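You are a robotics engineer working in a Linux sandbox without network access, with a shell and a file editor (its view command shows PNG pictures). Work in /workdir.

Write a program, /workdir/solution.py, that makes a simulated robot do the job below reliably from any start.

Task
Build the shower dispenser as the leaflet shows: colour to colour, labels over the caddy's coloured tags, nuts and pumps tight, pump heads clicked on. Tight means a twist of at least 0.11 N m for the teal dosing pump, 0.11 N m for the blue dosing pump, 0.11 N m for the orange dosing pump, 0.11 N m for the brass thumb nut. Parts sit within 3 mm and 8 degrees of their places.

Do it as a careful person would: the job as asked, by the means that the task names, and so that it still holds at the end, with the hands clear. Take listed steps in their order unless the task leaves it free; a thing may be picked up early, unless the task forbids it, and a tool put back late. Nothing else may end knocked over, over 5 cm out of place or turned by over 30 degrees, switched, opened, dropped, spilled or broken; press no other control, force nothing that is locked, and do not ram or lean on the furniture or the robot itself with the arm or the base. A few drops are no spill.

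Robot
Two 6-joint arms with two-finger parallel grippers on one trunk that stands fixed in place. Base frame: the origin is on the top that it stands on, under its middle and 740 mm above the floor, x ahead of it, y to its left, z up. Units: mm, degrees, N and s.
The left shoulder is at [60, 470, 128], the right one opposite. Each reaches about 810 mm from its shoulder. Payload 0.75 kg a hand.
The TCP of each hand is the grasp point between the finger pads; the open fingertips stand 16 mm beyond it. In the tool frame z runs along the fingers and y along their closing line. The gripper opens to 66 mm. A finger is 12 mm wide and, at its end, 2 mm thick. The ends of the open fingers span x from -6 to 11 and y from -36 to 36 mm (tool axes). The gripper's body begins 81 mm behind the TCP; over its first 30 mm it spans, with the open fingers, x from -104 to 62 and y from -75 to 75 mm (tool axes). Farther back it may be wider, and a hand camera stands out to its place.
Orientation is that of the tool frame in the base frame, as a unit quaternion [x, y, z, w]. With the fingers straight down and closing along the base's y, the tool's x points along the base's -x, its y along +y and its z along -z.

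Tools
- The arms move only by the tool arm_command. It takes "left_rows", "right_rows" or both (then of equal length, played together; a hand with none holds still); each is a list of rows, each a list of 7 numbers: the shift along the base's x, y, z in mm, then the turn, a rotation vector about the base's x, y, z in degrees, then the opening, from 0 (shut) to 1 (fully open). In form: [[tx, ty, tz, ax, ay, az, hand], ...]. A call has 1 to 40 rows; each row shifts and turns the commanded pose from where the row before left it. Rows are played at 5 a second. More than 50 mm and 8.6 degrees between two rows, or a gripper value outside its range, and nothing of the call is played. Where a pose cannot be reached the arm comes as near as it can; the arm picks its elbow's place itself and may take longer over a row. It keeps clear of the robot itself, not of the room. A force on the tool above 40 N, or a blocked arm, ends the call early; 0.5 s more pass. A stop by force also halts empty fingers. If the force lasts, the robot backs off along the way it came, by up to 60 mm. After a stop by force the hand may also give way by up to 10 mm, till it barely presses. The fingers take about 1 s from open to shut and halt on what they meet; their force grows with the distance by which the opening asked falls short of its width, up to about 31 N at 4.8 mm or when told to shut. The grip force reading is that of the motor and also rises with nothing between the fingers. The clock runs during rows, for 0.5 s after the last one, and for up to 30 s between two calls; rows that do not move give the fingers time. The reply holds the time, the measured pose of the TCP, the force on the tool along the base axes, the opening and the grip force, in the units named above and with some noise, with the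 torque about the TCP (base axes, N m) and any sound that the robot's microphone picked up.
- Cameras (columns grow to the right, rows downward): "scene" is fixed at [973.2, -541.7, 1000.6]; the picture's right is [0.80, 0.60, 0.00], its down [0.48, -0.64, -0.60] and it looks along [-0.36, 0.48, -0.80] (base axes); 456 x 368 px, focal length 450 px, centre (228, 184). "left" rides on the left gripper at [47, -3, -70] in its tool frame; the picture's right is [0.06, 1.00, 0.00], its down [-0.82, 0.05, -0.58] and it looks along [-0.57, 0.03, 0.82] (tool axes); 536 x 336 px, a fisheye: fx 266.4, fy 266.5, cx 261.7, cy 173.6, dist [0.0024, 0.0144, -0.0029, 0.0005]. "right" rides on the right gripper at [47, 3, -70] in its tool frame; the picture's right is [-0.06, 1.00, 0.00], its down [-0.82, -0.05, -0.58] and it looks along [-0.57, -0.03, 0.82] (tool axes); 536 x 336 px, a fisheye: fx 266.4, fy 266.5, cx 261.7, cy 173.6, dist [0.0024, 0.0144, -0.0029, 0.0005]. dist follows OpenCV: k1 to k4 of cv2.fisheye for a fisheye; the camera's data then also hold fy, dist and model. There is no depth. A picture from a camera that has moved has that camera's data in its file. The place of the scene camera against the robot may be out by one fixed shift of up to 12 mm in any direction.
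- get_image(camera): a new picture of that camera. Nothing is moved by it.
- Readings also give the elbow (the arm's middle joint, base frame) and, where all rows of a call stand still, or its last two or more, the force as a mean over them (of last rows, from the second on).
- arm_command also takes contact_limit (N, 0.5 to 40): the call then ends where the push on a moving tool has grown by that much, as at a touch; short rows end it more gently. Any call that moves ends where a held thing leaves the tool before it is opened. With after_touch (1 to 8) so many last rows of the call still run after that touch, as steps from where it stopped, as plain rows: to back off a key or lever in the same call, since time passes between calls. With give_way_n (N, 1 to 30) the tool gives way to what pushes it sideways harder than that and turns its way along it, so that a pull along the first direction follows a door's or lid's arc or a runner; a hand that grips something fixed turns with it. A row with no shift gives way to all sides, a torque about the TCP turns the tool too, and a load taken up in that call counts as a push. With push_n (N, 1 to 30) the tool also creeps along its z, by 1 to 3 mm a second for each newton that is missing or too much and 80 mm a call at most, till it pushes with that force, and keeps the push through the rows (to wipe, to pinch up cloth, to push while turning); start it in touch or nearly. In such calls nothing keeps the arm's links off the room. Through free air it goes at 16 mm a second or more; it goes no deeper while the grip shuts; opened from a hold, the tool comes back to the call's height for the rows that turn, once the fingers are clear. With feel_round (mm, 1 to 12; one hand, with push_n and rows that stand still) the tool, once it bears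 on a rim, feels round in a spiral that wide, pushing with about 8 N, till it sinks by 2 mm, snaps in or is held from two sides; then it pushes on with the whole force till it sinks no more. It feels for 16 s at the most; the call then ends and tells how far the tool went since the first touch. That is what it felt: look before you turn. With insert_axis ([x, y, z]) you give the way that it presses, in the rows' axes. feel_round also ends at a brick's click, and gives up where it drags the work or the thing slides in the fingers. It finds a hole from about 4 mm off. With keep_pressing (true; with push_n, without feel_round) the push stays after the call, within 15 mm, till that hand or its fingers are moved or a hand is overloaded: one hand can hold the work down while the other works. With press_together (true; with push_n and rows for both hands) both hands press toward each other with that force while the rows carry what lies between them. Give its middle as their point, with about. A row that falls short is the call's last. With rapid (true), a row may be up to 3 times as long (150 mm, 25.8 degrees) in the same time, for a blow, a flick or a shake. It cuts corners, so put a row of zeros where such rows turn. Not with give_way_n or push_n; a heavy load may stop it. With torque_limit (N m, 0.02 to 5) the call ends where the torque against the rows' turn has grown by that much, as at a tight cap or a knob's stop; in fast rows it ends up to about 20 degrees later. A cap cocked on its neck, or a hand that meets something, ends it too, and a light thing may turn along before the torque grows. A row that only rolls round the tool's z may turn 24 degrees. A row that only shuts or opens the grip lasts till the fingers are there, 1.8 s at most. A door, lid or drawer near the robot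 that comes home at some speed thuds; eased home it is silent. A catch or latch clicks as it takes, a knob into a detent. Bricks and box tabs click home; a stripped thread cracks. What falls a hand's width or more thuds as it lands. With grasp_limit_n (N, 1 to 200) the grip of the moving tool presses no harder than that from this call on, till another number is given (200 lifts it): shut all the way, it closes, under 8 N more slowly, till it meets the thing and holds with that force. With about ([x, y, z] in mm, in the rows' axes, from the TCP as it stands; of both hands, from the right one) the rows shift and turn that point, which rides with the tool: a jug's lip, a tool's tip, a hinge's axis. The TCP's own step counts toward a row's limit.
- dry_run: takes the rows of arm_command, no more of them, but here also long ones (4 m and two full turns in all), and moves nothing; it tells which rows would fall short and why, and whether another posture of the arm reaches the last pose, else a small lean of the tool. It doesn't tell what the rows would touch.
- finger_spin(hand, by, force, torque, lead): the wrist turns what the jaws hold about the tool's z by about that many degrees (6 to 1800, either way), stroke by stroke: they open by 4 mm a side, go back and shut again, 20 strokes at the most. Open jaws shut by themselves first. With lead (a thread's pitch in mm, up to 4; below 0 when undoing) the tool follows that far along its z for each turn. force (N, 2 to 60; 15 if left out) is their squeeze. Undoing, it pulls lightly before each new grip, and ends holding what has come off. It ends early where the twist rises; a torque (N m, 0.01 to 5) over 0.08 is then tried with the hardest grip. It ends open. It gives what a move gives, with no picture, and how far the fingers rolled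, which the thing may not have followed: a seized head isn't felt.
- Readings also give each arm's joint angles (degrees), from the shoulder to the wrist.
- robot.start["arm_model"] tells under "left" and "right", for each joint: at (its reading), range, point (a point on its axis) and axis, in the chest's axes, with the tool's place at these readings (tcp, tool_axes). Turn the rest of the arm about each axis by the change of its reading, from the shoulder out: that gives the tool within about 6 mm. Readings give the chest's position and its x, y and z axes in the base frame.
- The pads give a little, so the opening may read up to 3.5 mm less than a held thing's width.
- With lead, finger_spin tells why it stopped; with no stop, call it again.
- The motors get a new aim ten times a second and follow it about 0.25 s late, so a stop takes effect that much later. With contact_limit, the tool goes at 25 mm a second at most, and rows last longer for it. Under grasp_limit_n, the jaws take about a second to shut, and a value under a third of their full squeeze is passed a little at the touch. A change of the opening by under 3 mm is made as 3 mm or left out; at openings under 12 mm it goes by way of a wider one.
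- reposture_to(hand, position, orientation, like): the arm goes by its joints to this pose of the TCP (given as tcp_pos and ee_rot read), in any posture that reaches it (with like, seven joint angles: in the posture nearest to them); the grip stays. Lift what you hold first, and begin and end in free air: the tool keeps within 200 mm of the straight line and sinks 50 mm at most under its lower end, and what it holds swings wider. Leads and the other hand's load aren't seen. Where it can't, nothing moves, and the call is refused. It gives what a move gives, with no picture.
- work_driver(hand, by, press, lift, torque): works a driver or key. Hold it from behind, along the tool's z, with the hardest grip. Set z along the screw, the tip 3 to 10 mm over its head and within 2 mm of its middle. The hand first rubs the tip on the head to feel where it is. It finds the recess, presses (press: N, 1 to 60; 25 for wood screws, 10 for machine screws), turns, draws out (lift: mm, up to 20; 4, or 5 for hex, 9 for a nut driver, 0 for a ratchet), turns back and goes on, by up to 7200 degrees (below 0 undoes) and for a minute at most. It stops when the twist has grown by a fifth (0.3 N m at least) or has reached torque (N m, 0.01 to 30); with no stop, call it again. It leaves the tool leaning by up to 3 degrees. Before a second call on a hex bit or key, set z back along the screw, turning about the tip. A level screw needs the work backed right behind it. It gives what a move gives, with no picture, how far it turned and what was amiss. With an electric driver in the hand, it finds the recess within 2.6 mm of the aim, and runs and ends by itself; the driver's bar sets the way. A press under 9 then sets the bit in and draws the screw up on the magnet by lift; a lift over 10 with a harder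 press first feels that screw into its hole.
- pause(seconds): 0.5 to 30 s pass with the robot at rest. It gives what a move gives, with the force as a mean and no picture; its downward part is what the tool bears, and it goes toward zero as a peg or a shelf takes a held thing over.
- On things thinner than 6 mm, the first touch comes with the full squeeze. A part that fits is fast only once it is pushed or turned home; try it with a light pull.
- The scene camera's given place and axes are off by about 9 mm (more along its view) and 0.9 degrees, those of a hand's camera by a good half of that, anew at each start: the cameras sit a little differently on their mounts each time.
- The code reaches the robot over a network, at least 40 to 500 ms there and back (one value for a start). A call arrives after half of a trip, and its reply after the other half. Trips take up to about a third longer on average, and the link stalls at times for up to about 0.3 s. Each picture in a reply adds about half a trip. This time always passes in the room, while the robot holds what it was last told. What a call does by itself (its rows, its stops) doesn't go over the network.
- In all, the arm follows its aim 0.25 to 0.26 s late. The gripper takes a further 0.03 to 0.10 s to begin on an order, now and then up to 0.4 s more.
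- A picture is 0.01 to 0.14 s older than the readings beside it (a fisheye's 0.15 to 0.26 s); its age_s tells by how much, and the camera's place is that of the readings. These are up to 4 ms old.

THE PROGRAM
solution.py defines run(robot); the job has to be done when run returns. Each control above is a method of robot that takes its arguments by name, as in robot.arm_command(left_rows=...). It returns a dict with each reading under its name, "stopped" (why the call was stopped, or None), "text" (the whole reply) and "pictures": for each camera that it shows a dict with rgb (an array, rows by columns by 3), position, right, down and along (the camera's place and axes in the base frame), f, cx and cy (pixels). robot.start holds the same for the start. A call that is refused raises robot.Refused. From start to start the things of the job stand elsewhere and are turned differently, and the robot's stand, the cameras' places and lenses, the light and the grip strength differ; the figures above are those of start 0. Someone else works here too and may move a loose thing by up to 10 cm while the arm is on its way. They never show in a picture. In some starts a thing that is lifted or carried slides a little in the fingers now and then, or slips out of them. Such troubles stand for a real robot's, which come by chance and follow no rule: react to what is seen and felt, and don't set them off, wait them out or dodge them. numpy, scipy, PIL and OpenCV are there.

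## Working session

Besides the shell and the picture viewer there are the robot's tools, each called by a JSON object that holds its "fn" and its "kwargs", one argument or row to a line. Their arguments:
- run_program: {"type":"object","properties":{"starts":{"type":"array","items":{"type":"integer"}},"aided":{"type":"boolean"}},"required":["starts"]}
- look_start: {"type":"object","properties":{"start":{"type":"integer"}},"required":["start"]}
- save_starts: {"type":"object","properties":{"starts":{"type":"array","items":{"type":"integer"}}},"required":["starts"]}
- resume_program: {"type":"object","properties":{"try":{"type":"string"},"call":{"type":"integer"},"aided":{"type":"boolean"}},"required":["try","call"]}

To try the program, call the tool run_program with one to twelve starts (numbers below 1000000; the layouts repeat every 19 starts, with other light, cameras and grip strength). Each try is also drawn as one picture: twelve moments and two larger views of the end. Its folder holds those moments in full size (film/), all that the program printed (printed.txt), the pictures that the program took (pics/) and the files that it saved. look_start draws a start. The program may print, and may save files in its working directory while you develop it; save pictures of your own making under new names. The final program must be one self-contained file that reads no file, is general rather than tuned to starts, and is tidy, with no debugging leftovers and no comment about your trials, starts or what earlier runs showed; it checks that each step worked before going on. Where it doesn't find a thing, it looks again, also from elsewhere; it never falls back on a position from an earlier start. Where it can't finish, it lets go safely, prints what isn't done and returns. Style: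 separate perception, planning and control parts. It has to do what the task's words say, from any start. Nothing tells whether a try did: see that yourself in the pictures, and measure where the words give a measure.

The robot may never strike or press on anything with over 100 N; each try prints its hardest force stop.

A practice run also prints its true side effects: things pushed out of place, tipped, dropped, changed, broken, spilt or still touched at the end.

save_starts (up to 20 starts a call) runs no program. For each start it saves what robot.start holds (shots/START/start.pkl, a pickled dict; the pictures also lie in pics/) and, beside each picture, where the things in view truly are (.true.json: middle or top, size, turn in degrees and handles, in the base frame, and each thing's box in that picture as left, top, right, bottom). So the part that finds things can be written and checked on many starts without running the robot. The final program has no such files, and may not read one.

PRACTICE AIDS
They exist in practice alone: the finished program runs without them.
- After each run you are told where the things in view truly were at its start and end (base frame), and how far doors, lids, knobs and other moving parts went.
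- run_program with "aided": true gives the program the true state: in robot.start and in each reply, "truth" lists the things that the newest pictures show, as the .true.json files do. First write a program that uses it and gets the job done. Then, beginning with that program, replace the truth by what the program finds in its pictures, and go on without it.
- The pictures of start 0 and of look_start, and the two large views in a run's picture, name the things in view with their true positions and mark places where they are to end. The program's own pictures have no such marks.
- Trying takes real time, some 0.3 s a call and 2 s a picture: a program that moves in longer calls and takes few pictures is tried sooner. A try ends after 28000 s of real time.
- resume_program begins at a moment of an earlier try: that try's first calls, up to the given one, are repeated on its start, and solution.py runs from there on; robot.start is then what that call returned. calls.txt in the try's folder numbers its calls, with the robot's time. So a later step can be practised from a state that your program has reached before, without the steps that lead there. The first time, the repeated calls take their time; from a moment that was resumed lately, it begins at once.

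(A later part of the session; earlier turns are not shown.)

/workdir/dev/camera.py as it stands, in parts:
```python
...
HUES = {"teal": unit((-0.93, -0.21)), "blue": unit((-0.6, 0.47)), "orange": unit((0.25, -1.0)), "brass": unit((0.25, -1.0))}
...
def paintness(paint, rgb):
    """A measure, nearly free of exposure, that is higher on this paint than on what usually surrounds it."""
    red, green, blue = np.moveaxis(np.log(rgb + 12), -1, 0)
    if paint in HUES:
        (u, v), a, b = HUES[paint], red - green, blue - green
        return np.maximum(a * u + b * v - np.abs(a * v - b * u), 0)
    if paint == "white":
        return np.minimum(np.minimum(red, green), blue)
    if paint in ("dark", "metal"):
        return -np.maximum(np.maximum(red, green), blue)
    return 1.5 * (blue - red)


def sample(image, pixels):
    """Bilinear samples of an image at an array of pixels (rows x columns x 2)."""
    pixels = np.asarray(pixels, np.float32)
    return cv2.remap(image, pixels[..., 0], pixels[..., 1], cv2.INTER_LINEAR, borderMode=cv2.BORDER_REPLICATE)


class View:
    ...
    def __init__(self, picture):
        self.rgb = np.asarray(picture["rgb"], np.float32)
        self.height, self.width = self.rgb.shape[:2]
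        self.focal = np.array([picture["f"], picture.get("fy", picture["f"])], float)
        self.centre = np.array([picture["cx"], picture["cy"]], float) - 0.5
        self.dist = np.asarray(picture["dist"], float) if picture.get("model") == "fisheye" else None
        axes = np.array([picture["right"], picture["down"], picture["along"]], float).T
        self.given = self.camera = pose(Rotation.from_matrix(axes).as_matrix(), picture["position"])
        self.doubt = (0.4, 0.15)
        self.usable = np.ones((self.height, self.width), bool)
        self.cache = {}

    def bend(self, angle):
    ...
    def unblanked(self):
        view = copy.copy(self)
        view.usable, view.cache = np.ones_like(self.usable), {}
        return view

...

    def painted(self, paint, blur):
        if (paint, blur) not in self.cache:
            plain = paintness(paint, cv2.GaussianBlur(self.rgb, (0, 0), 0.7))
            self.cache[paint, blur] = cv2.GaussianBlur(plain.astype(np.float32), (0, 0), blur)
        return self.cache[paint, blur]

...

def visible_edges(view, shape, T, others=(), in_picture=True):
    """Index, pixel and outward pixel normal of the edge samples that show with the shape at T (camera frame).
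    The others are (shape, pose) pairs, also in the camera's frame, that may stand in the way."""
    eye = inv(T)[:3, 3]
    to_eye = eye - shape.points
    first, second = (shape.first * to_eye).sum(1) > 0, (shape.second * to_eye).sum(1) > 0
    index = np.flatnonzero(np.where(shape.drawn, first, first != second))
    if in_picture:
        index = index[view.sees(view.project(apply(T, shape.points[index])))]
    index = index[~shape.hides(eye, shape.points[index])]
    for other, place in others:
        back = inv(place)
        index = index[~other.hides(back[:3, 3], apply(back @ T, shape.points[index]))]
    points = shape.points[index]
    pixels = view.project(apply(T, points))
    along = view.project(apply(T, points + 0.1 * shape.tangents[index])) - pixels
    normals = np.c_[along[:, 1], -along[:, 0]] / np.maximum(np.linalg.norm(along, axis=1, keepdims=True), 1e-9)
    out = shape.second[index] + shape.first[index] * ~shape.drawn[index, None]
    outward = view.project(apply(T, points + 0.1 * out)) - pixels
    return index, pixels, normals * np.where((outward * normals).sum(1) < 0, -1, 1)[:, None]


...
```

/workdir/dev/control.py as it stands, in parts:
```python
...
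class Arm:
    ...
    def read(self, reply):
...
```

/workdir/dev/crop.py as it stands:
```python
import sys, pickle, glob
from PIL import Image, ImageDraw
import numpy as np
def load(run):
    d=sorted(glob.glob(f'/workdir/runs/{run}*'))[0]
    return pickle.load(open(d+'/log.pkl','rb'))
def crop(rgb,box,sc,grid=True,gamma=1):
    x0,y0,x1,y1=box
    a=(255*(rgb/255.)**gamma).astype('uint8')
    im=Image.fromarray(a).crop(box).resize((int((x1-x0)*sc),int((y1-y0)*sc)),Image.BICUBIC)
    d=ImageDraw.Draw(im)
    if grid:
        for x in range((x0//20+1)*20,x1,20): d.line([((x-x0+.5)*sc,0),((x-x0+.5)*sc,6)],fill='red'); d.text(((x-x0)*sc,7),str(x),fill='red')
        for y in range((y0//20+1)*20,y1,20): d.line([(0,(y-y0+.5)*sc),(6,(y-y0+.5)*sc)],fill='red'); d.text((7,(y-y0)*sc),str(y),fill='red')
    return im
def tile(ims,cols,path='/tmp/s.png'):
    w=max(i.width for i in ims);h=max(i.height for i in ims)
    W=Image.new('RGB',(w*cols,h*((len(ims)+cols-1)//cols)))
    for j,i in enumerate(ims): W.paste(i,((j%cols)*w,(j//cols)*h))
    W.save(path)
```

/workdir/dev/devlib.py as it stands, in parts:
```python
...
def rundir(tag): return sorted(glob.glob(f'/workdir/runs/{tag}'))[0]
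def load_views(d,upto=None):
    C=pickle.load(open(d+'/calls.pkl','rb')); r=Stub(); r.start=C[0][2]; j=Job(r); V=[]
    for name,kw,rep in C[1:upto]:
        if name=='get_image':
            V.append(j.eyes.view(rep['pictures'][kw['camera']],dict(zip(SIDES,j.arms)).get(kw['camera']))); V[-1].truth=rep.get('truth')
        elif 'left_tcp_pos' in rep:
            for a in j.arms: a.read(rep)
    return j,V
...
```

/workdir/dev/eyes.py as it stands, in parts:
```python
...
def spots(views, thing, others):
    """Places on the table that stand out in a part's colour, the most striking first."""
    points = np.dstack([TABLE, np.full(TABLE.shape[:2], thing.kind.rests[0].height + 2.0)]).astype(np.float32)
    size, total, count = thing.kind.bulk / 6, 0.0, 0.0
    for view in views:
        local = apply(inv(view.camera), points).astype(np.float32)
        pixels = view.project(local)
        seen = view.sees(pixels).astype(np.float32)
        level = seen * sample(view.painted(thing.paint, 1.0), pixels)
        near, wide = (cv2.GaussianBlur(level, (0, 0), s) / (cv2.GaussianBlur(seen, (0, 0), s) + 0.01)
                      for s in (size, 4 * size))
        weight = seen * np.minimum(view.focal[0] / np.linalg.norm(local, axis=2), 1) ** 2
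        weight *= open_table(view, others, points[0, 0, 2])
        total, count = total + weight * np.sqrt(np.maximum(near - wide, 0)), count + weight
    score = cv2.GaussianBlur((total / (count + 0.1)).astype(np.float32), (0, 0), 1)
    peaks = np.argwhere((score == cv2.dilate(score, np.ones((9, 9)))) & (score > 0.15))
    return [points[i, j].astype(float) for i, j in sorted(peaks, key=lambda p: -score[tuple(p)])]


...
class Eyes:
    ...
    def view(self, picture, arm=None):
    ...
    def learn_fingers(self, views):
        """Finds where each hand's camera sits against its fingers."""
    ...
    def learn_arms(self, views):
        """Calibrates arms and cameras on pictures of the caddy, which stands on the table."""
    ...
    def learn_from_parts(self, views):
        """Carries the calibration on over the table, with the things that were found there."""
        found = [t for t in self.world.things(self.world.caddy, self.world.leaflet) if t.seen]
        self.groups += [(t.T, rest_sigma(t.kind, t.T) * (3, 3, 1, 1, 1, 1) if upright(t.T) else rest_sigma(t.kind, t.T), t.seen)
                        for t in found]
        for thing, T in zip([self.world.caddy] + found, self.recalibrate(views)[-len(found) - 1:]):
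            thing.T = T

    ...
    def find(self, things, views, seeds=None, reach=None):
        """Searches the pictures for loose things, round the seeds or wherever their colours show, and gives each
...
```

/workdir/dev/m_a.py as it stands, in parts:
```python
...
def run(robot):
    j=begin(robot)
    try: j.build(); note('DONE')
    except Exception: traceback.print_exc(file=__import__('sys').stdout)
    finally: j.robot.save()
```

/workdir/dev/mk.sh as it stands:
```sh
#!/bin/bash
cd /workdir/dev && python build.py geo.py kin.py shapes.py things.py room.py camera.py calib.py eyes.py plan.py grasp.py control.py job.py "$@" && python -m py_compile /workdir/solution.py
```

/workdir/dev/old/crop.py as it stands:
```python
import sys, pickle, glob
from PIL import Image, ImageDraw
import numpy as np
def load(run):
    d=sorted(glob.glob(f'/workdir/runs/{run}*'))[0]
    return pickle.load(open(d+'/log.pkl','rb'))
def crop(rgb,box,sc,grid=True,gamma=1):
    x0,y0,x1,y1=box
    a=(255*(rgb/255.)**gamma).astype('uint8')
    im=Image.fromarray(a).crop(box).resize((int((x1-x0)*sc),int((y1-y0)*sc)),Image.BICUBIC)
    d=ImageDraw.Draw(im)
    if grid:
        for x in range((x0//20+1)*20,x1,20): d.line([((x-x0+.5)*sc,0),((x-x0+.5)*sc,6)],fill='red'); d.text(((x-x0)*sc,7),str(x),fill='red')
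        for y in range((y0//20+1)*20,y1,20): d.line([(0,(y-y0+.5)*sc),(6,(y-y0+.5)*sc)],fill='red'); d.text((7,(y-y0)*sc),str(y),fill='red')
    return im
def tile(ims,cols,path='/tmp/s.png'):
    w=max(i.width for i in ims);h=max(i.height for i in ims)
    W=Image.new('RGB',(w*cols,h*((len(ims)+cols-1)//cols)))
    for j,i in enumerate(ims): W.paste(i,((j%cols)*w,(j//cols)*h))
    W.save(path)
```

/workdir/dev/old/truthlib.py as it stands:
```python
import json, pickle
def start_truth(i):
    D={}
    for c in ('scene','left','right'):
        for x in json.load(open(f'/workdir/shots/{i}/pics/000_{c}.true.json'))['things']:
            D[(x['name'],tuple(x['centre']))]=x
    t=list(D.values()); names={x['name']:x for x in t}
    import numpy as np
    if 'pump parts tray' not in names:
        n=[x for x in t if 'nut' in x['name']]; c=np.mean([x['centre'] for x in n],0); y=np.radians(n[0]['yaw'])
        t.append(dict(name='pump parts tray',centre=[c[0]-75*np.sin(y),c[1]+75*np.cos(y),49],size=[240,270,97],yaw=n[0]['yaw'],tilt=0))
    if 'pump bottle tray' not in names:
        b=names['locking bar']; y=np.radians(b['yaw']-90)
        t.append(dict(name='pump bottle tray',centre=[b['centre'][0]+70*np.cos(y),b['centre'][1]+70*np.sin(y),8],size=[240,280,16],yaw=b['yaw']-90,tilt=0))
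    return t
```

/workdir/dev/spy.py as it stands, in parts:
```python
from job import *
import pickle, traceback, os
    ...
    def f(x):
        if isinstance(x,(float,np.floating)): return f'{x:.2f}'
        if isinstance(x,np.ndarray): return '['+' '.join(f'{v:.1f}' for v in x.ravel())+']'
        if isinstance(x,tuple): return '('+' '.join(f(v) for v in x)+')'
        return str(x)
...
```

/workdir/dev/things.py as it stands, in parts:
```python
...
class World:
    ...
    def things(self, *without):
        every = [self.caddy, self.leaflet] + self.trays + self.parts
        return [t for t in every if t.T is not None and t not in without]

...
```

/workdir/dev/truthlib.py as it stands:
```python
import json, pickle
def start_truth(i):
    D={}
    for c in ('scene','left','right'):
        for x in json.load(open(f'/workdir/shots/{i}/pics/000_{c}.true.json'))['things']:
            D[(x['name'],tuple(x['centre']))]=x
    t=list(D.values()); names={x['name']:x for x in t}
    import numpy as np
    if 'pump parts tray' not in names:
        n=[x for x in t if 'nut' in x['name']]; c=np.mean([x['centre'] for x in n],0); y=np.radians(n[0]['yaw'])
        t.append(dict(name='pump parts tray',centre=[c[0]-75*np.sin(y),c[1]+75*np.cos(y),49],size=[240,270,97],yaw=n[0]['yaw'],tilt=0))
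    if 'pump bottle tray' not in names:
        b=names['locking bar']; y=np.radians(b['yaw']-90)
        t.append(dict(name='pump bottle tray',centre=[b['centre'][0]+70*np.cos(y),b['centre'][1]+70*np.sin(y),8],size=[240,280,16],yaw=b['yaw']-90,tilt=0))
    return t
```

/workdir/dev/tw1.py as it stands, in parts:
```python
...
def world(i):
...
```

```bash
            raise Lost(f"the {part.name} did not stay where it was put")
        note("lies", step_between(place, part.T), self.eyes.proof)  #D

    def bring(self, part, seat, rise):
        """Takes a part to that height over its seat, by way of the table if it needs another grasp. Returns the
        arm, and the part's place in the caddy's frame."""
        world = self.world
        for _ in range(5):
            choices, targets = self.choices(part), alike(world.caddy.T @ pose(p=seat), part.kind.period)
            cost, plan = plan_transfer(world, part, choices, targets, rise)
            dear = cost > (70 if self.holder(part) else 35)
            staged, staging = plan_staging(self.arms, world, part, choices, targets, rise, []) if dear else (NEVER, None)
            note("plan", part.name, len(choices), cost, staged, plan and (plan[0].grasp.width, plan[0].grasp.G[:3, 2]), staging and staging[1][:2, 3])  #D
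            if staged + 12 < cost:
                self.set_aside(part, *staging)
            elif plan is None:
                break
            elif self.holder(part):
                arm, target = plan[0].arm, plan[1]
                self.travel(arm, arm.model.joints_for(shifted(target, rise * Z) @ inv(arm.grip)))
                return arm, inv(world.caddy.T) @ target
            else:
                offset = plan[1][:3, 3] + rise * Z - part.T[:3, 3]
                self.pick(part, plan[0]._replace(way_out=[offset[2] * Z]) if length(offset[:2]) < 15 else plan[0])
        raise Setback(f"there is no way to take the {part.name} to its place")

    def sight_caddy(self, arm, local, gate):
        """Goes to where the hand's camera sees the gate past the load, and finds the caddy from there."""
        world, view = self.world, self.watch_load(arm)
        over = shifted(world.caddy.T @ local, (gate.mouth + 12) * Z) @ inv(arm.grip)
        for stand in lookouts(arm, world, view, over, apply(local, gate.tips) + gate.mouth * Z):
            arm.line(stand)
            before = world.caddy.T  #D
            seen = self.eyes.check_caddy([self.watch_load(arm)])
            note("lookout", stand[:3, 3] - over[:3, 3], seen, step_between(before, world.caddy.T), self.eyes.proof)  #D
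            if seen:
                arm.line(shifted(world.caddy.T @ local, (gate.mouth + 12) * Z) @ inv(arm.grip))
                return
        raise Setback("the caddy does not show past the hand")

    def lower(self, arm, target, height):
        """Takes the load straight down, or up, to that height over its place."""
        arm.shift((target[2, 3] + height - (arm.tool() @ arm.grip)[2, 3]) * Z, pace=6)

    def has_passed(self, arm, target, gate):
        self.watch_load(arm)
        off = apply(arm.load.T, gate.tips) - apply(target, gate.tips)
        note("passed?", off[:, 2].max(), gate.mouth - gate.passed, off[:, :2], arm.force[2])  #D
        return off[:, 2].max() < gate.mouth - gate.passed and np.abs(off[:, :2]).max() < 9

    def enter(self, arm, local, gate, first):
        """Takes the load down through a gate; where it catches, it is stirred, and then lifted and aimed anew."""
        tip, span = np.mean(gate.tips, 0), max(50, np.abs(gate.tips)[:, 0].max())
        for _ in range(4):
            if first:
                self.sight_caddy(arm, local, gate)
            else:
                arm.line(shifted(self.world.caddy.T @ local, (gate.mouth + 14) * Z) @ inv(arm.grip), pace=8)
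                before = self.world.caddy.T  #D
                self.eyes.check_caddy([self.watch_load(arm)])
                note("second look", step_between(before, self.world.caddy.T), self.eyes.proof)  #D
            target = self.world.caddy.T @ local
            hover = shifted(target, (gate.mouth + 5.5) * Z) @ inv(arm.grip)
            arm.line(hover, pace=8)
            arm.settle(hover, apply(arm.grip, tip), span=span)
            note("settled", arm.tries, step_between(hover @ arm.grip, arm.tool() @ arm.grip), tru(self, arm.load))  #D
            self.lower(arm, target, gate.mouth - gate.depth)
            if self.has_passed(arm, target, gate):
                return target
            if first and gate.tips[0][2] == 0 or not first:
                arm.stir(3, 1.6, gate.swing, apply(arm.grip, tip))
                if self.has_passed(arm, target, gate):
                    return target
            arm.relax()
            self.lower(arm, target, gate.mouth + 18)
        raise Setback(f"the {arm.load.name} does not go on")

    def put_on(self, part, x):
        """Puts a part on the caddy, that far along it, and sees that it sits there."""
        mount = MOUNTS[part.kind]
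        if part.kind is BOTTLE and not part.label_read:
            self.read_label(part)
        arm, local = self.bring(part, (x, 0, mount.loose), mount.rise)
        for gate in mount.gates:
            target = self.enter(arm, local, gate, gate is mount.gates[0])
        if gate.depth - gate.mouth < mount.press - 1:
            self.lower(arm, target, -mount.press)
        self.release(arm)
        part.T = target
        self.confirm(part, x, arm)

    def confirm(self, part, x, arm):
        """Sees whether a part sits squarely at its place, at whatever height between loose and home."""
        mount = MOUNTS[part.kind]
        local, views = self.inspect(part, arm)
        if local is None:
            raise Lost(f"the {part.name} is not on the caddy")
        if part.kind is BOTTLE and not self.eyes.read_label(part, views + self.views[:0]):
            note("label", azimuth((inv(self.world.caddy.T) @ part.T)[:, 0]))  #D
        height, lean = local[2, 3], angle_between(local[:3, 2], Z)
        yaw = wrap(azimuth(local[:, 0]), part.kind.period) if part.kind.period else 0
        if length(local[:2, 3] - (x, 0)) > 3.5 or height > mount.loose + 3.5 or lean > (2.5 if part.kind is BAR else 7) or abs(yaw) > 6:
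            raise Setback(f"the {part.name} sits askew")
        part.seat = np.array([x, 0, np.clip(height, mount.home, mount.loose)])
        self.world.put_caddy(self.world.caddy.T)
        return height - mount.home

    def straddle(self, arm, part, tips):
        """Looks at an upright part and puts the fingers round it from straight above, their tips that far up it."""
        before = part.T  #D
        if not self.eyes.check_fitted(part, [self.eyes.take(arm)]):
            raise Setback(f"the {part.name} does not show between the fingers")
        T = screwing_pose(part.T[:3, 3] + (tips + 16) * Z, azimuth(-arm.tool()[:3, 0])) @ pose(p=-X)
        self.dbg = ("z", part.T[2, 3], step_between(before, part.T)[:2], self.eyes.proof)  #D
        if length(step_between(arm.tool(), T)[:3]) > 5:
            arm.line(T, pace=8)
        arm.settle(T, tolerance=1.0)

    def tighten(self, part):
        """Screws a part down, stroke by stroke, till it resists twice running; returns the arm."""
        (pitch, turns), width, home = THREADS[part.kind], part.kind.grips[0].width, MOUNTS[part.kind].home
        point = part.T[:3, 3] + 21 * Z
        arm = min(self.arms, key=lambda arm: screwing_cost(arm, point))
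        T = screwing_pose(point, azimuth(point - SHOULDER[arm.side]))
        high = max(up for up in range(25, 56, 5) if up == 25 or reach_cost(arm, shifted(T, up * Z)) < 12)
        arm.opening = width + 12
        self.travel(arm, arm.model.joints_for(shifted(T, high * Z)))
        self.follow_caddy([self.eyes.take(arm)])
        turned, stops = 0.0, 0
        while stops < 2:
            if turned > 360 * turns:
                raise Setback(f"the {part.name} does not get tight")
            arm.roll(-SIGN[arm.side] * arm.q[5] - (60 if stops else 150))
            self.straddle(arm, part, 5.5)
            arm.set_fingers(0)
            start = arm.q[5]
            stopped = arm.roll(40 if stops else 300, 5 if stops else 12, torque_limit=TIGHT)
            gone = abs(arm.q[5] - start)
            note("stroke", *self.dbg, arm.tries, gone, stopped and stopped[25:45], arm.twist, arm.width, arm.heard)  #D
            turned, stops = turned + gone, (stops + 1 if stopped and "torque" in stopped else 0)
            if stops == 2:
                arm.roll(5, 2.5)
                note("last", abs(arm.q[5] - start) - gone, arm.twist)  #D
            part.T = shifted(part.T, -min(pitch * gone / 360, part.T[2, 3] - home) * Z)
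            arm.set_fingers(width + 12)
        arm.roll(-SIGN[arm.side] * arm.q[5])
        self.withdraw(arm)
        return arm

    def press_home(self, head):
        """Presses a head down with the fingertips till it snaps; returns the arm."""
        def stance(arm, lean):
            top = apply(head.T, 18 * Z)
            R = rz(azimuth(top - SHOULDER[arm.side])) @ ry(180 - lean)
            return pose(R, top) @ pose(p=(-3.5, 0, -16))

        _, arm, lean = min(((lean + reach_cost(arm, shifted(stance(arm, lean), 25 * Z)), arm, lean)
                            for arm in self.arms for lean in (0, 4, 8, 12, 16)), key=lambda option: option[0])
        arm.opening = 30
        self.travel(arm, arm.model.joints_for(shifted(stance(arm, lean), 25 * Z)))
        if not self.eyes.check_fitted(head, [self.eyes.take(arm)]):
            raise Setback(f"the {head.name} does not show under the fingers")
        arm.opening, over = 6, shifted(stance(arm, lean), 5 * Z)
        arm.line(over, pace=5)
        arm.settle(over, (3.5, 0, 16), tolerance=1.0)
        note("press", arm.side, lean, arm.width)  #D
        snapped = arm.push(70, 35)
        arm.shift(15 * Z)
        arm.set_fingers(30)
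        return arm


# ======================================================================================
# The job: the steps in their order
# ======================================================================================


class Job(Fitter):
    TRIES = 5

    def place_caddy(self):
        """Slides the caddy to where the hands can reach straight down to all its screws."""
        world = self.world
        places = caddy_places(self.arms, world)
        if not places:
            raise Setback("there is no place at which the caddy can be worked on")
        _, place, blocking = places[0]
        note("caddy to", place[:2, 3], azimuth(place[:, 0]), [t.name for t in blocking])  #D
        for part in blocking:
            self.clear_away(part, place)
        self.drag_caddy(place)

    def clear_away(self, part, place):
        world = self.world
        keep_out = [(world.caddy.shape, stepped(world.caddy.T, s * step_between(world.caddy.T, place))) for s in (0.5, 1)]
        mount = MOUNTS[part.kind]
        targets = alike(place @ pose(p=mount.loose * Z), part.kind.period)
        _, staging = plan_staging(self.arms, world, part, self.choices(part), targets, mount.rise, keep_out)
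        if staging is None:
            raise Setback(f"the {part.name} cannot be moved out of the caddy's way")
        self.set_aside(part, *staging)

    def station(self, part):
        """How far along the caddy a part belongs."""
        if part.kind is NUT:
            return STUDS[self.world.nuts.index(part)]
        return 0.0 if part.kind is BAR else self.world.socket[part.paint]

    def fit(self, part):
        """Puts a part on and makes it fast, as far as that is still to do."""
        x = self.station(part)
        if part.T is None:
            self.relocate(part)
        if part.seat is None:
            self.put_on(part, x)
        if part.kind in (NUT, PUMP, HEAD):
            arm = self.press_home(part) if part.kind is HEAD else self.tighten(part)
            part.T = self.world.caddy.T @ pose(p=(x, 0, MOUNTS[part.kind].home))
            if self.confirm(part, x, arm) > 2.8:
                raise Setback(f"the {part.name} is not all the way down")
        part.seat[2] = MOUNTS[part.kind].home
        self.world.put_caddy(self.world.caddy.T)

    def recover(self, thing, lost):
        """Brings the hands clear after a setback, and finds out where the thing and the caddy are now."""
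        world = self.world
        for arm in self.arms:
            arm.relax()
            if arm.load and (arm.width < 1 or arm.load is world.caddy):
                lost = lost or arm.load is not world.caddy
                self.release(arm)
            elif arm.load:
                self.lift_clear(arm)
            elif np.abs(arm.q - PARKED).max() > 5 and Room(world.placed()).hand_gap(arm.tool(), arm.width) < 20:
                arm.set_fingers(max(arm.opening, arm.width + 9 * (arm.opening == 0)))
                self.withdraw(arm)
        if world.caddy.T is not None and thing is not None:
            if lost and thing is not world.caddy:
                self.relocate(thing)
            elif not self.eyes.check_caddy(self.look_round(world.caddy.heart()), (8, 50, 120)):
                raise Setback("the caddy cannot be found")

    def lift_clear(self, arm):
        """Lifts the load straight up, if it is down on the caddy."""
        mount, local = MOUNTS[arm.load.kind], inv(self.world.caddy.T) @ arm.tool() @ arm.grip
        if abs(local[0, 3]) < 140 and abs(local[1, 3]) < 20 and local[2, 3] < mount.loose + mount.rise - 10:
            arm.shift((mount.loose + mount.rise - local[2, 3]) * Z, pace=8)

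    def persist(self, steps):
        """Does some (thing, action) steps. One that meets a setback is tried again after the others."""
        steps, setbacks = collections.deque(steps), collections.Counter()
        while steps:
            thing, action = step = steps.popleft()
            try:
                action()
                checkpoint(self, thing and thing.name)  #D
            except Setback as setback:
                print(f"Setback: {setback}.")
                setbacks[thing] += 1
                if setbacks[thing] >= self.TRIES:
                    raise
                try:
                    self.recover(thing, isinstance(setback, Lost))
                except Setback as further:
                    print(f"Setback: {further}.")
                steps.insert(0 if thing and (self.holder(thing) or thing.seat is not None) else len(steps), step)

    def build(self):
        world = self.world
        if world.caddy.T is None:
            self.persist([(None, self.survey)])
        if not world.socket:
            self.persist([(bottle, functools.partial(self.read_label, bottle)) for bottle in world.bottles])
            self.persist([(world.caddy, self.place_caddy)])
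            self.persist([(world.caddy, self.read_tags)])
        for parts in (world.bottles, [world.bar], world.nuts, world.pumps, world.heads):
            self.persist([(part, functools.partial(self.fit, part)) for part in parts
                          if part.seat is None or part.seat[2] != MOUNTS[part.kind].home])
        self.park(*self.arms)
EOF
python - <<'EOF'
s=open('geo.py').read()
s=s.replace('''    """A step did not go as planned."""
''','''    """A step did not go as planned."""


class Lost(Setback):
    """The thing that a step works on has to be looked for anew."""
''')
open('geo.py','w').write(s)
s=open('spy.py').read()
s=s.replace("dict(mount=a.model.given_mount,errors=a.model.errors,slack=a.slack,","dict(mount=a.model.given_mount,errors=a.model.errors,slack=a.slack,strain=a.strain,")
s=s.replace("a.slack,a.opening,a.grip,a.q,a.width=","a.strain=d.get('strain',np.zeros(6)); a.heard=''; a.force=np.zeros(3); a.slack,a.opening,a.grip,a.q,a.width=")
s=s.replace("note('CHECKPOINT',tag,'t',j.robot.calls[-1][2].get('time'))","note('CHECKPOINT',tag,'t',[c[2]['time'] for c in j.robot.calls if 'time' in c[2]][-1],'cpu',round(time.process_time()))")
s+='''
TRUE={'locking bar':'locking bar','first nut':'brass thumb nut','second nut':'brass thumb nut','caddy':'dispenser caddy'}
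for c in COLOURS: TRUE.update({c+' bottle':c+' pump bottle',c+' pump':c+' dosing pump',c+' pump head':c+' pump head'})
CENTRE={PUMP:(0,0,-23.8),HEAD:(0,-10.3,9),BOTTLE:(0,0,61),BAR:(0,0,3),NUT:(0,0,8),CADDY:(0,0,64)}
def tru(j,part):
    """true origin of a part in the true caddy frame (as if upright), from the newest truth"""
    if not j.robot.start.get('truth'): return ''
    j.robot.get_image(camera='scene')
    c=j.robot.truth('caddy'); T=j.robot.truth(TRUE[part.name])
    if not c or not T: return '|| ?'
    c=c[0]; C=pose(rz(c[2]),(c[1][0],c[1][1],0))
    if C[:3,0]@j.world.caddy.T[:3,0]<0: C=C@pose(rz(180))
    n,p,y,t=min(T,key=lambda t:length(np.array(t[1])-part.heart()) if part.T is not None else 0)
    l=apply(inv(C),p)
    if length(l[:2]/(140,45))>1: return f'|| true {p} yaw {y} tilt {t}'
    return f"|| true {(l-CENTRE[part.kind]).round(1)} yaw {wrap(y-azimuth(C[:,0])):.0f} tilt {t} caddy {c[1][:2]} {c[2]}"
builtins.tru=tru; builtins.checkpoint=checkpoint
'''
open('spy.py','w').write(s)
open('m_a.py','w').write('''from spy import *
def run(robot):
    j=begin(robot)
    try: j.build(); note('DONE')
    except Exception: traceback.print_exc(file=__import__('sys').stdout)
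    finally: j.robot.save()
''')
EOF
./mk.sh spy.py m_a.py; du -sh /workdir/runs; df -h /workdir | tail -1; ls -la /workdir/runs/014_start15
```

```text
789M	/workdir/runs
/dev/vda        252G  2.3G   79G   3% /
total 24124
drwxr-xr-x  4 agent agent     4096 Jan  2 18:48 .
drwxr-xr-x 39 agent agent     4096 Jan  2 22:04 ..
-rw-r--r--  1 agent agent 23147341 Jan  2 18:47 calls.pkl
-rw-r--r--  1 agent agent     6091 Jan  1  1970 calls.txt
-rw-r--r--  1 agent agent     5545 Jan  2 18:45 ck_214.pkl
-rw-r--r--  1 agent agent     5546 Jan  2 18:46 ck_232.pkl
-rw-r--r--  1 agent agent     5598 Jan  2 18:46 ck_242.pkl
-rw-r--r--  1 agent agent     5599 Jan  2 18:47 ck_257.pkl
-rw-r--r--  1 agent agent     5654 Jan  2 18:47 ck_267.pkl
drwxr-xr-x  2 agent agent     4096 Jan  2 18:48 film
-rw-r--r--  1 agent agent  1375876 Jan  1  1970 film.png
drwxr-xr-x  2 agent agent     4096 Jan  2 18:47 pics
-rw-r--r--  1 agent agent     5123 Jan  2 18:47 printed.txt
-rw-r--r--  1 agent agent   101843 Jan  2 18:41 solution.py
```

{"fn": "run_program", "kwargs": {
  "starts": [15,1,2,3],
  "aided": true
}}

```text
start 15: the simulator could not run this start; take another

start 1: the simulator could not run this start; take another

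start 2: the simulator could not run this start; take another

start 3: the simulator could not run this start; take another
```

```bash
cd /workdir; ls -lat runs | head -8; wc solution.py; python -c "import runpy; d=runpy.run_path('solution.py'); print('run' in d)"
```

```text
total 172
drwxr-xr-x  4 agent agent 4096 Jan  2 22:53 023_start1
drwxr-xr-x  4 agent agent 4096 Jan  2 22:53 023_start15
drwxr-xr-x  4 agent agent 4096 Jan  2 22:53 023_start3
drwxr-xr-x  4 agent agent 4096 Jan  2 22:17 023_start2
drwxr-xr-x 43 agent agent 4096 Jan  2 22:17 .
drwxr-xr-x  4 agent agent 4096 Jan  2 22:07 022_start15
drwxr-xr-x  4 agent agent 4096 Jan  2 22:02 021_start15
  2455  15252 123629 solution.py
True
```

```bash
cd /workdir/runs; for d in 023_*; do echo == $d; ls -la $d; ls $d/pics | wc -l;  ls $d/film | wc -l; done; ls -la --time-style=full-iso 023_start15/pics | sed -n '4,6p;$p'; tail -5 023_start15/printed.txt
```

```text
== 023_start1
total 152
drwxr-xr-x  4 agent agent   4096 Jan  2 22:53 .
drwxr-xr-x 43 agent agent   4096 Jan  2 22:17 ..
drwxr-xr-x  2 agent agent   4096 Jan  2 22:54 .link
-rw-r--r--  1 agent agent   5120 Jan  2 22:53 ck_45.pkl
drwxr-xr-x  2 agent agent   4096 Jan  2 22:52 pics
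-rw-r--r--  1 agent agent    292 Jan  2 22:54 printed.txt
-rw-r--r--  1 agent agent 123629 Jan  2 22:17 solution.py
46
0
== 023_start15
total 152
drwxr-xr-x  4 agent agent   4096 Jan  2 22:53 .
drwxr-xr-x 43 agent agent   4096 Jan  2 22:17 ..
drwxr-xr-x  2 agent agent   4096 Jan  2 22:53 .link
-rw-r--r--  1 agent agent   5120 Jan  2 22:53 ck_45.pkl
drwxr-xr-x  2 agent agent   4096 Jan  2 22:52 pics
-rw-r--r--  1 agent agent    141 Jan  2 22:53 printed.txt
-rw-r--r--  1 agent agent 123629 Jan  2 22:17 solution.py
46
0
== 023_start2
total 140
drwxr-xr-x  4 agent agent   4096 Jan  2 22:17 .
drwxr-xr-x 43 agent agent   4096 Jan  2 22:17 ..
drwxr-xr-x  2 agent agent   4096 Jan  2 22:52 .link
drwxr-xr-x  2 agent agent   4096 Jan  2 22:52 pics
-rw-r--r--  1 agent agent      0 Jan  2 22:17 printed.txt
-rw-r--r--  1 agent agent 123629 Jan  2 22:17 solution.py
46
0
== 023_start3
total 152
drwxr-xr-x  4 agent agent   4096 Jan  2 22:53 .
drwxr-xr-x 43 agent agent   4096 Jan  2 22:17 ..
drwxr-xr-x  2 agent agent   4096 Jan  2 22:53 .link
-rw-r--r--  1 agent agent   5120 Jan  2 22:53 ck_45.pkl
drwxr-xr-x  2 agent agent   4096 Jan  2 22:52 pics
-rw-r--r--  1 agent agent     97 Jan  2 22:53 printed.txt
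-rw-r--r--  1 agent agent 123629 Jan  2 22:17 solution.py
46
0
-rw-r--r-- 1 agent agent    269 1970-01-01 00:00:00.000000000 +0000 000_left.json
-rw-r--r-- 1 agent agent 254947 1970-01-01 00:00:00.000000000 +0000 000_left.png
-rw-r--r-- 1 agent agent    272 1970-01-01 00:00:00.000000000 +0000 000_right.json
-rw-r--r-- 1 agent agent 279957 1970-01-01 00:00:00.000000000 +0000 058_right.png
#45 surveyed []
#45 CHECKPOINT None t 117.60 cpu 342
#45 CHECKPOINT teal bottle t 117.60 cpu 342
#45 CHECKPOINT blue bottle t 117.60 cpu 342ls: cannot access '023_start1/film': No such file or directory
ls: cannot access '023_start15/film': No such file or directory
ls: cannot access '023_start2/film': No such file or directory
ls: cannot access '023_start3/film': No such file or directory
```

```bash
cd /workdir/runs; cat 023_start1/printed.txt; nproc; uptime; free -m; ps aux --sort=-%cpu | head -8 | cut -c1-200; ls -la --time-style=full-iso 023_start1/pics | head -3; ls 023_start1/pics | tail -4
```

```text
#45 surveyed [('locking bar', np.float64(0.38)), ('blue pump head', np.float64(0.4))]
#45 CHECKPOINT None t 121.70 cpu 342
#45 CHECKPOINT teal bottle t 121.70 cpu 342
#45 CHECKPOINT blue bottle t 121.70 cpu 343
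#45 CHECKPOINT orange bottle t 121.70 cpu 343
#45 caddy to [386.0 40.0] 74.00 []
2
 22:57:30 up 11:45,  0 users,  load average: 0.23, 6.38, 10.06
               total        used        free      shared  buff/cache   available
Mem:            3984         346        3590          13         268        3638
Swap:              0           0           0
USER       PID %CPU %MEM    VSZ   RSS TTY      STAT START   TIME COMMAND
root        51  0.9  0.0      0     0 ?        S    11:12   6:52 [kswapd0]
root         1  0.2  0.3  66116 13648 ?        S<Ll 11:12   1:44 /process_api --firecracker-init --addr 0.0.0.0:2024 --max-ws-buffer-size 32768 --block-local-connections --log-vsock-port 5002 --contro
root     10973  0.1  0.0      0     0 ?        I    22:53   0:00 [kdamond.0]
root      6053  0.0  0.0      0     0 ?        I    21:55   0:03 [kworker/0:0-events]
root      5805  0.0  0.0      0     0 ?        I    21:08   0:02 [kworker/1:3-virtio_vsock]
root       356  0.0  0.0      0     0 ?        I<   11:12   0:16 [kworker/1:1H-kblockd]
total 5916
drwxr-xr-x 2 agent agent   4096 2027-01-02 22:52:54.302623580 +0000 .
drwxr-xr-x 4 agent agent   4096 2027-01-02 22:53:58.706626296 +0000 ..
058_right.json
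058_right.png
060_right.json
060_right.png
```

```bash
cd /workdir/dev; cat > tm1.py <<'EOF'
from devlib import *
import resource, sys, cProfile, pstats
def rss(): return resource.getrusage(resource.RUSAGE_SELF).ru_maxrss//1024
def main():
    j,views=load_views(rundir(f'00[89]_start{sys.argv[1]}')); world,eyes=j.world,j.eyes
    def T(n,f):
        t=time.process_time(); t1=time.time(); f(); print(n,round(time.process_time()-t,1),round(time.time()-t1,1),rss(),sum(len(getattr(v,'cache',())) for v in views),flush=True)
    T('caddy',lambda:eyes.find([world.caddy], views[:1], [np.array([470, 0])], 160))
    T('fingers',lambda:eyes.learn_fingers(views)); T('arms',lambda:eyes.learn_arms(views))
    T('leaflet',lambda:eyes.find([world.leaflet], views, [(190, 0)], 160))
    T('trays',lambda:(eyes.find([world.trays[0]], views, [(510, 320)], 130),eyes.find([world.trays[1]], views, [(510, -320)], 130)))
    T('bottles',lambda:eyes.find(world.bottles, views)); T('bar',lambda:eyes.find([world.bar], views, [(510, -400)], 110))
    T('small',lambda:eyes.find(world.pumps + world.heads + world.nuts, views)); T('learn',lambda:eyes.learn_from_parts(views))
    print([round(t.proof,2) for t in world.things()])
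if len(sys.argv)>2:
    cProfile.run('main()','/tmp/p'); pstats.Stats('/tmp/p').sort_stats('tottime').print_stats(18)
else: main()
EOF
python tm1.py 15
```

```text
caddy 0.2 0.2 163 12
fingers 0.3 0.2 192 12
arms 8.5 8.5 609 258
leaflet 0.7 0.7 643 280
trays 1.1 1.1 677 300
bottles 4.1 4.1 1015 537
bar 1.2 1.2 1029 543
small 21.4 21.4 1384 759
learn 0.3 0.3 1384 759
[np.float64(0.42), np.float64(0.5), np.float64(0.54), np.float64(0.54), np.float64(0.61), np.float64(0.6), np.float64(0.61), np.float64(0.55), np.float64(0.57), np.float64(0.57), np.float64(0.48), np.float64(0.69), np.float64(0.64), np.float64(0.7), np.float64(0.75), np.float64(0.74)]
```

```bash
cd /workdir/dev; python - <<'EOF'
s=open('camera.py').read()
a=s.index('    def painted('); b=s.index('def visible_edges')
s=s[:a]+'''    @functools.lru_cache(30)
    def painted(self, paint):
        return paintness(paint, cv2.GaussianBlur(self.rgb, (0, 0), 0.7)).astype(np.float32)

    @functools.lru_cache(40)
    def slopes(self, paint, blur):
        """Per pixel, the direction in which the paint fades (shorter where faint), and whether the pixel counts."""
        level = cv2.GaussianBlur(self.painted(paint), (0, 0), blur)
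        across, down = cv2.Sobel(level, cv2.CV_32F, 1, 0, scale=-0.125), cv2.Sobel(level, cv2.CV_32F, 0, 1, scale=-0.125)
        counts = np.pad(self.usable[2:-2, 2:-2], 2).astype(np.float32)
        scale = counts / np.sqrt(across ** 2 + down ** 2 + (0.05 / blur) ** 2)
        return cv2.merge([across * scale, down * scale, counts])


'''+s[b:]
s=s.replace("        self.cache = {}\n","").replace("view.usable, view.cache = np.ones_like(self.usable), {}","view.usable = np.ones_like(self.usable)")
s=s.replace("red, green, blue = np.moveaxis(np.log(rgb + 12), -1, 0)","red, green, blue = (np.log(rgb[..., k] + 12) for k in range(3))")
s=s.replace("(u, v), a, b = HUES[paint], red - green, blue - green","(u, v), a, b = HUES[paint].tolist(), red - green, blue - green")
open('camera.py','w').write(s)
s=open('eyes.py').read()
s=s.replace("sample(view.painted(thing.paint, 1.0), pixels)","sample(cv2.GaussianBlur(view.painted(thing.paint), (0, 0), 1), pixels)")
open('eyes.py','w').write(s)
EOF
python tm1.py 15; python tm1.py 15 p | tail -26 | cut -c1-150
```

```text
caddy 0.2 0.2 159 0
fingers 0.2 0.2 186 0
arms 7.9 7.9 261 0
leaflet 0.7 0.7 261 0
trays 1.1 1.1 261 0
bottles 3.4 3.4 265 0
bar 1.2 1.2 265 0
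small 21.5 21.6 265 0
learn 0.3 0.3 265 0
[np.float64(0.42), np.float64(0.5), np.float64(0.54), np.float64(0.54), np.float64(0.61), np.float64(0.6), np.float64(0.6), np.float64(0.55), np.float64(0.57), np.float64(0.57), np.float64(0.48), np.float64(0.69), np.float64(0.64), np.float64(0.7), np.float64(0.75), np.float64(0.74)]
         30134695 function calls (30134673 primitive calls) in 45.540 seconds

   Ordered by: internal time
   List reduced from 447 to 18 due to restriction <18>

   ncalls  tottime  percall  cumtime  percall filename:lineno(function)
    75805    8.467    0.000   15.406    0.000 /workdir/dev/shapes.py:87(hides)
  1161326    4.207    0.000    4.207    0.000 {method 'reduce' of 'numpy.ufunc' objects}
   131903    3.964    0.000    5.063    0.000 /workdir/dev/camera.py:47(project)
    19684    2.744    0.000   25.702    0.001 /workdir/dev/camera.py:114(match_shifts)
    23113    1.720    0.000   20.203    0.001 /workdir/dev/camera.py:92(visible_edges)
    42476    1.339    0.000    1.339    0.000 {remap}
   226107    1.149    0.000    1.149    0.000 {Rodrigues}
    72899    1.078    0.000    2.484    0.000 /workdir/dev/kin.py:16(chain)
   258452    1.006    0.000    1.065    0.000 /workdir/dev/geo.py:83(apply)
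   126846    0.952    0.000    0.985    0.000 /workdir/dev/camera.py:43(bend)
     1974    0.952    0.000    0.952    0.000 {GaussianBlur}
   245677    0.755    0.000    1.489    0.000 /workdir/dev/geo.py:79(inv)
   703972    0.724    0.000    1.958    0.000 /workdir/dev/geo.py:71(pose)
   898804    0.721    0.000    0.721    0.000 {built-in method numpy.array}
     3429    0.662    0.000    1.685    0.000 /workdir/dev/camera.py:133(edge_offsets)
```

```bash
cd /workdir/dev; sed -i 's/^from job import \*$/from job import *\ncv2.setNumThreads(1)/' spy.py; ./mk.sh spy.py m_a.py; rm -rf /workdir/runs/023_*/pics
```

```text
(no output)
```

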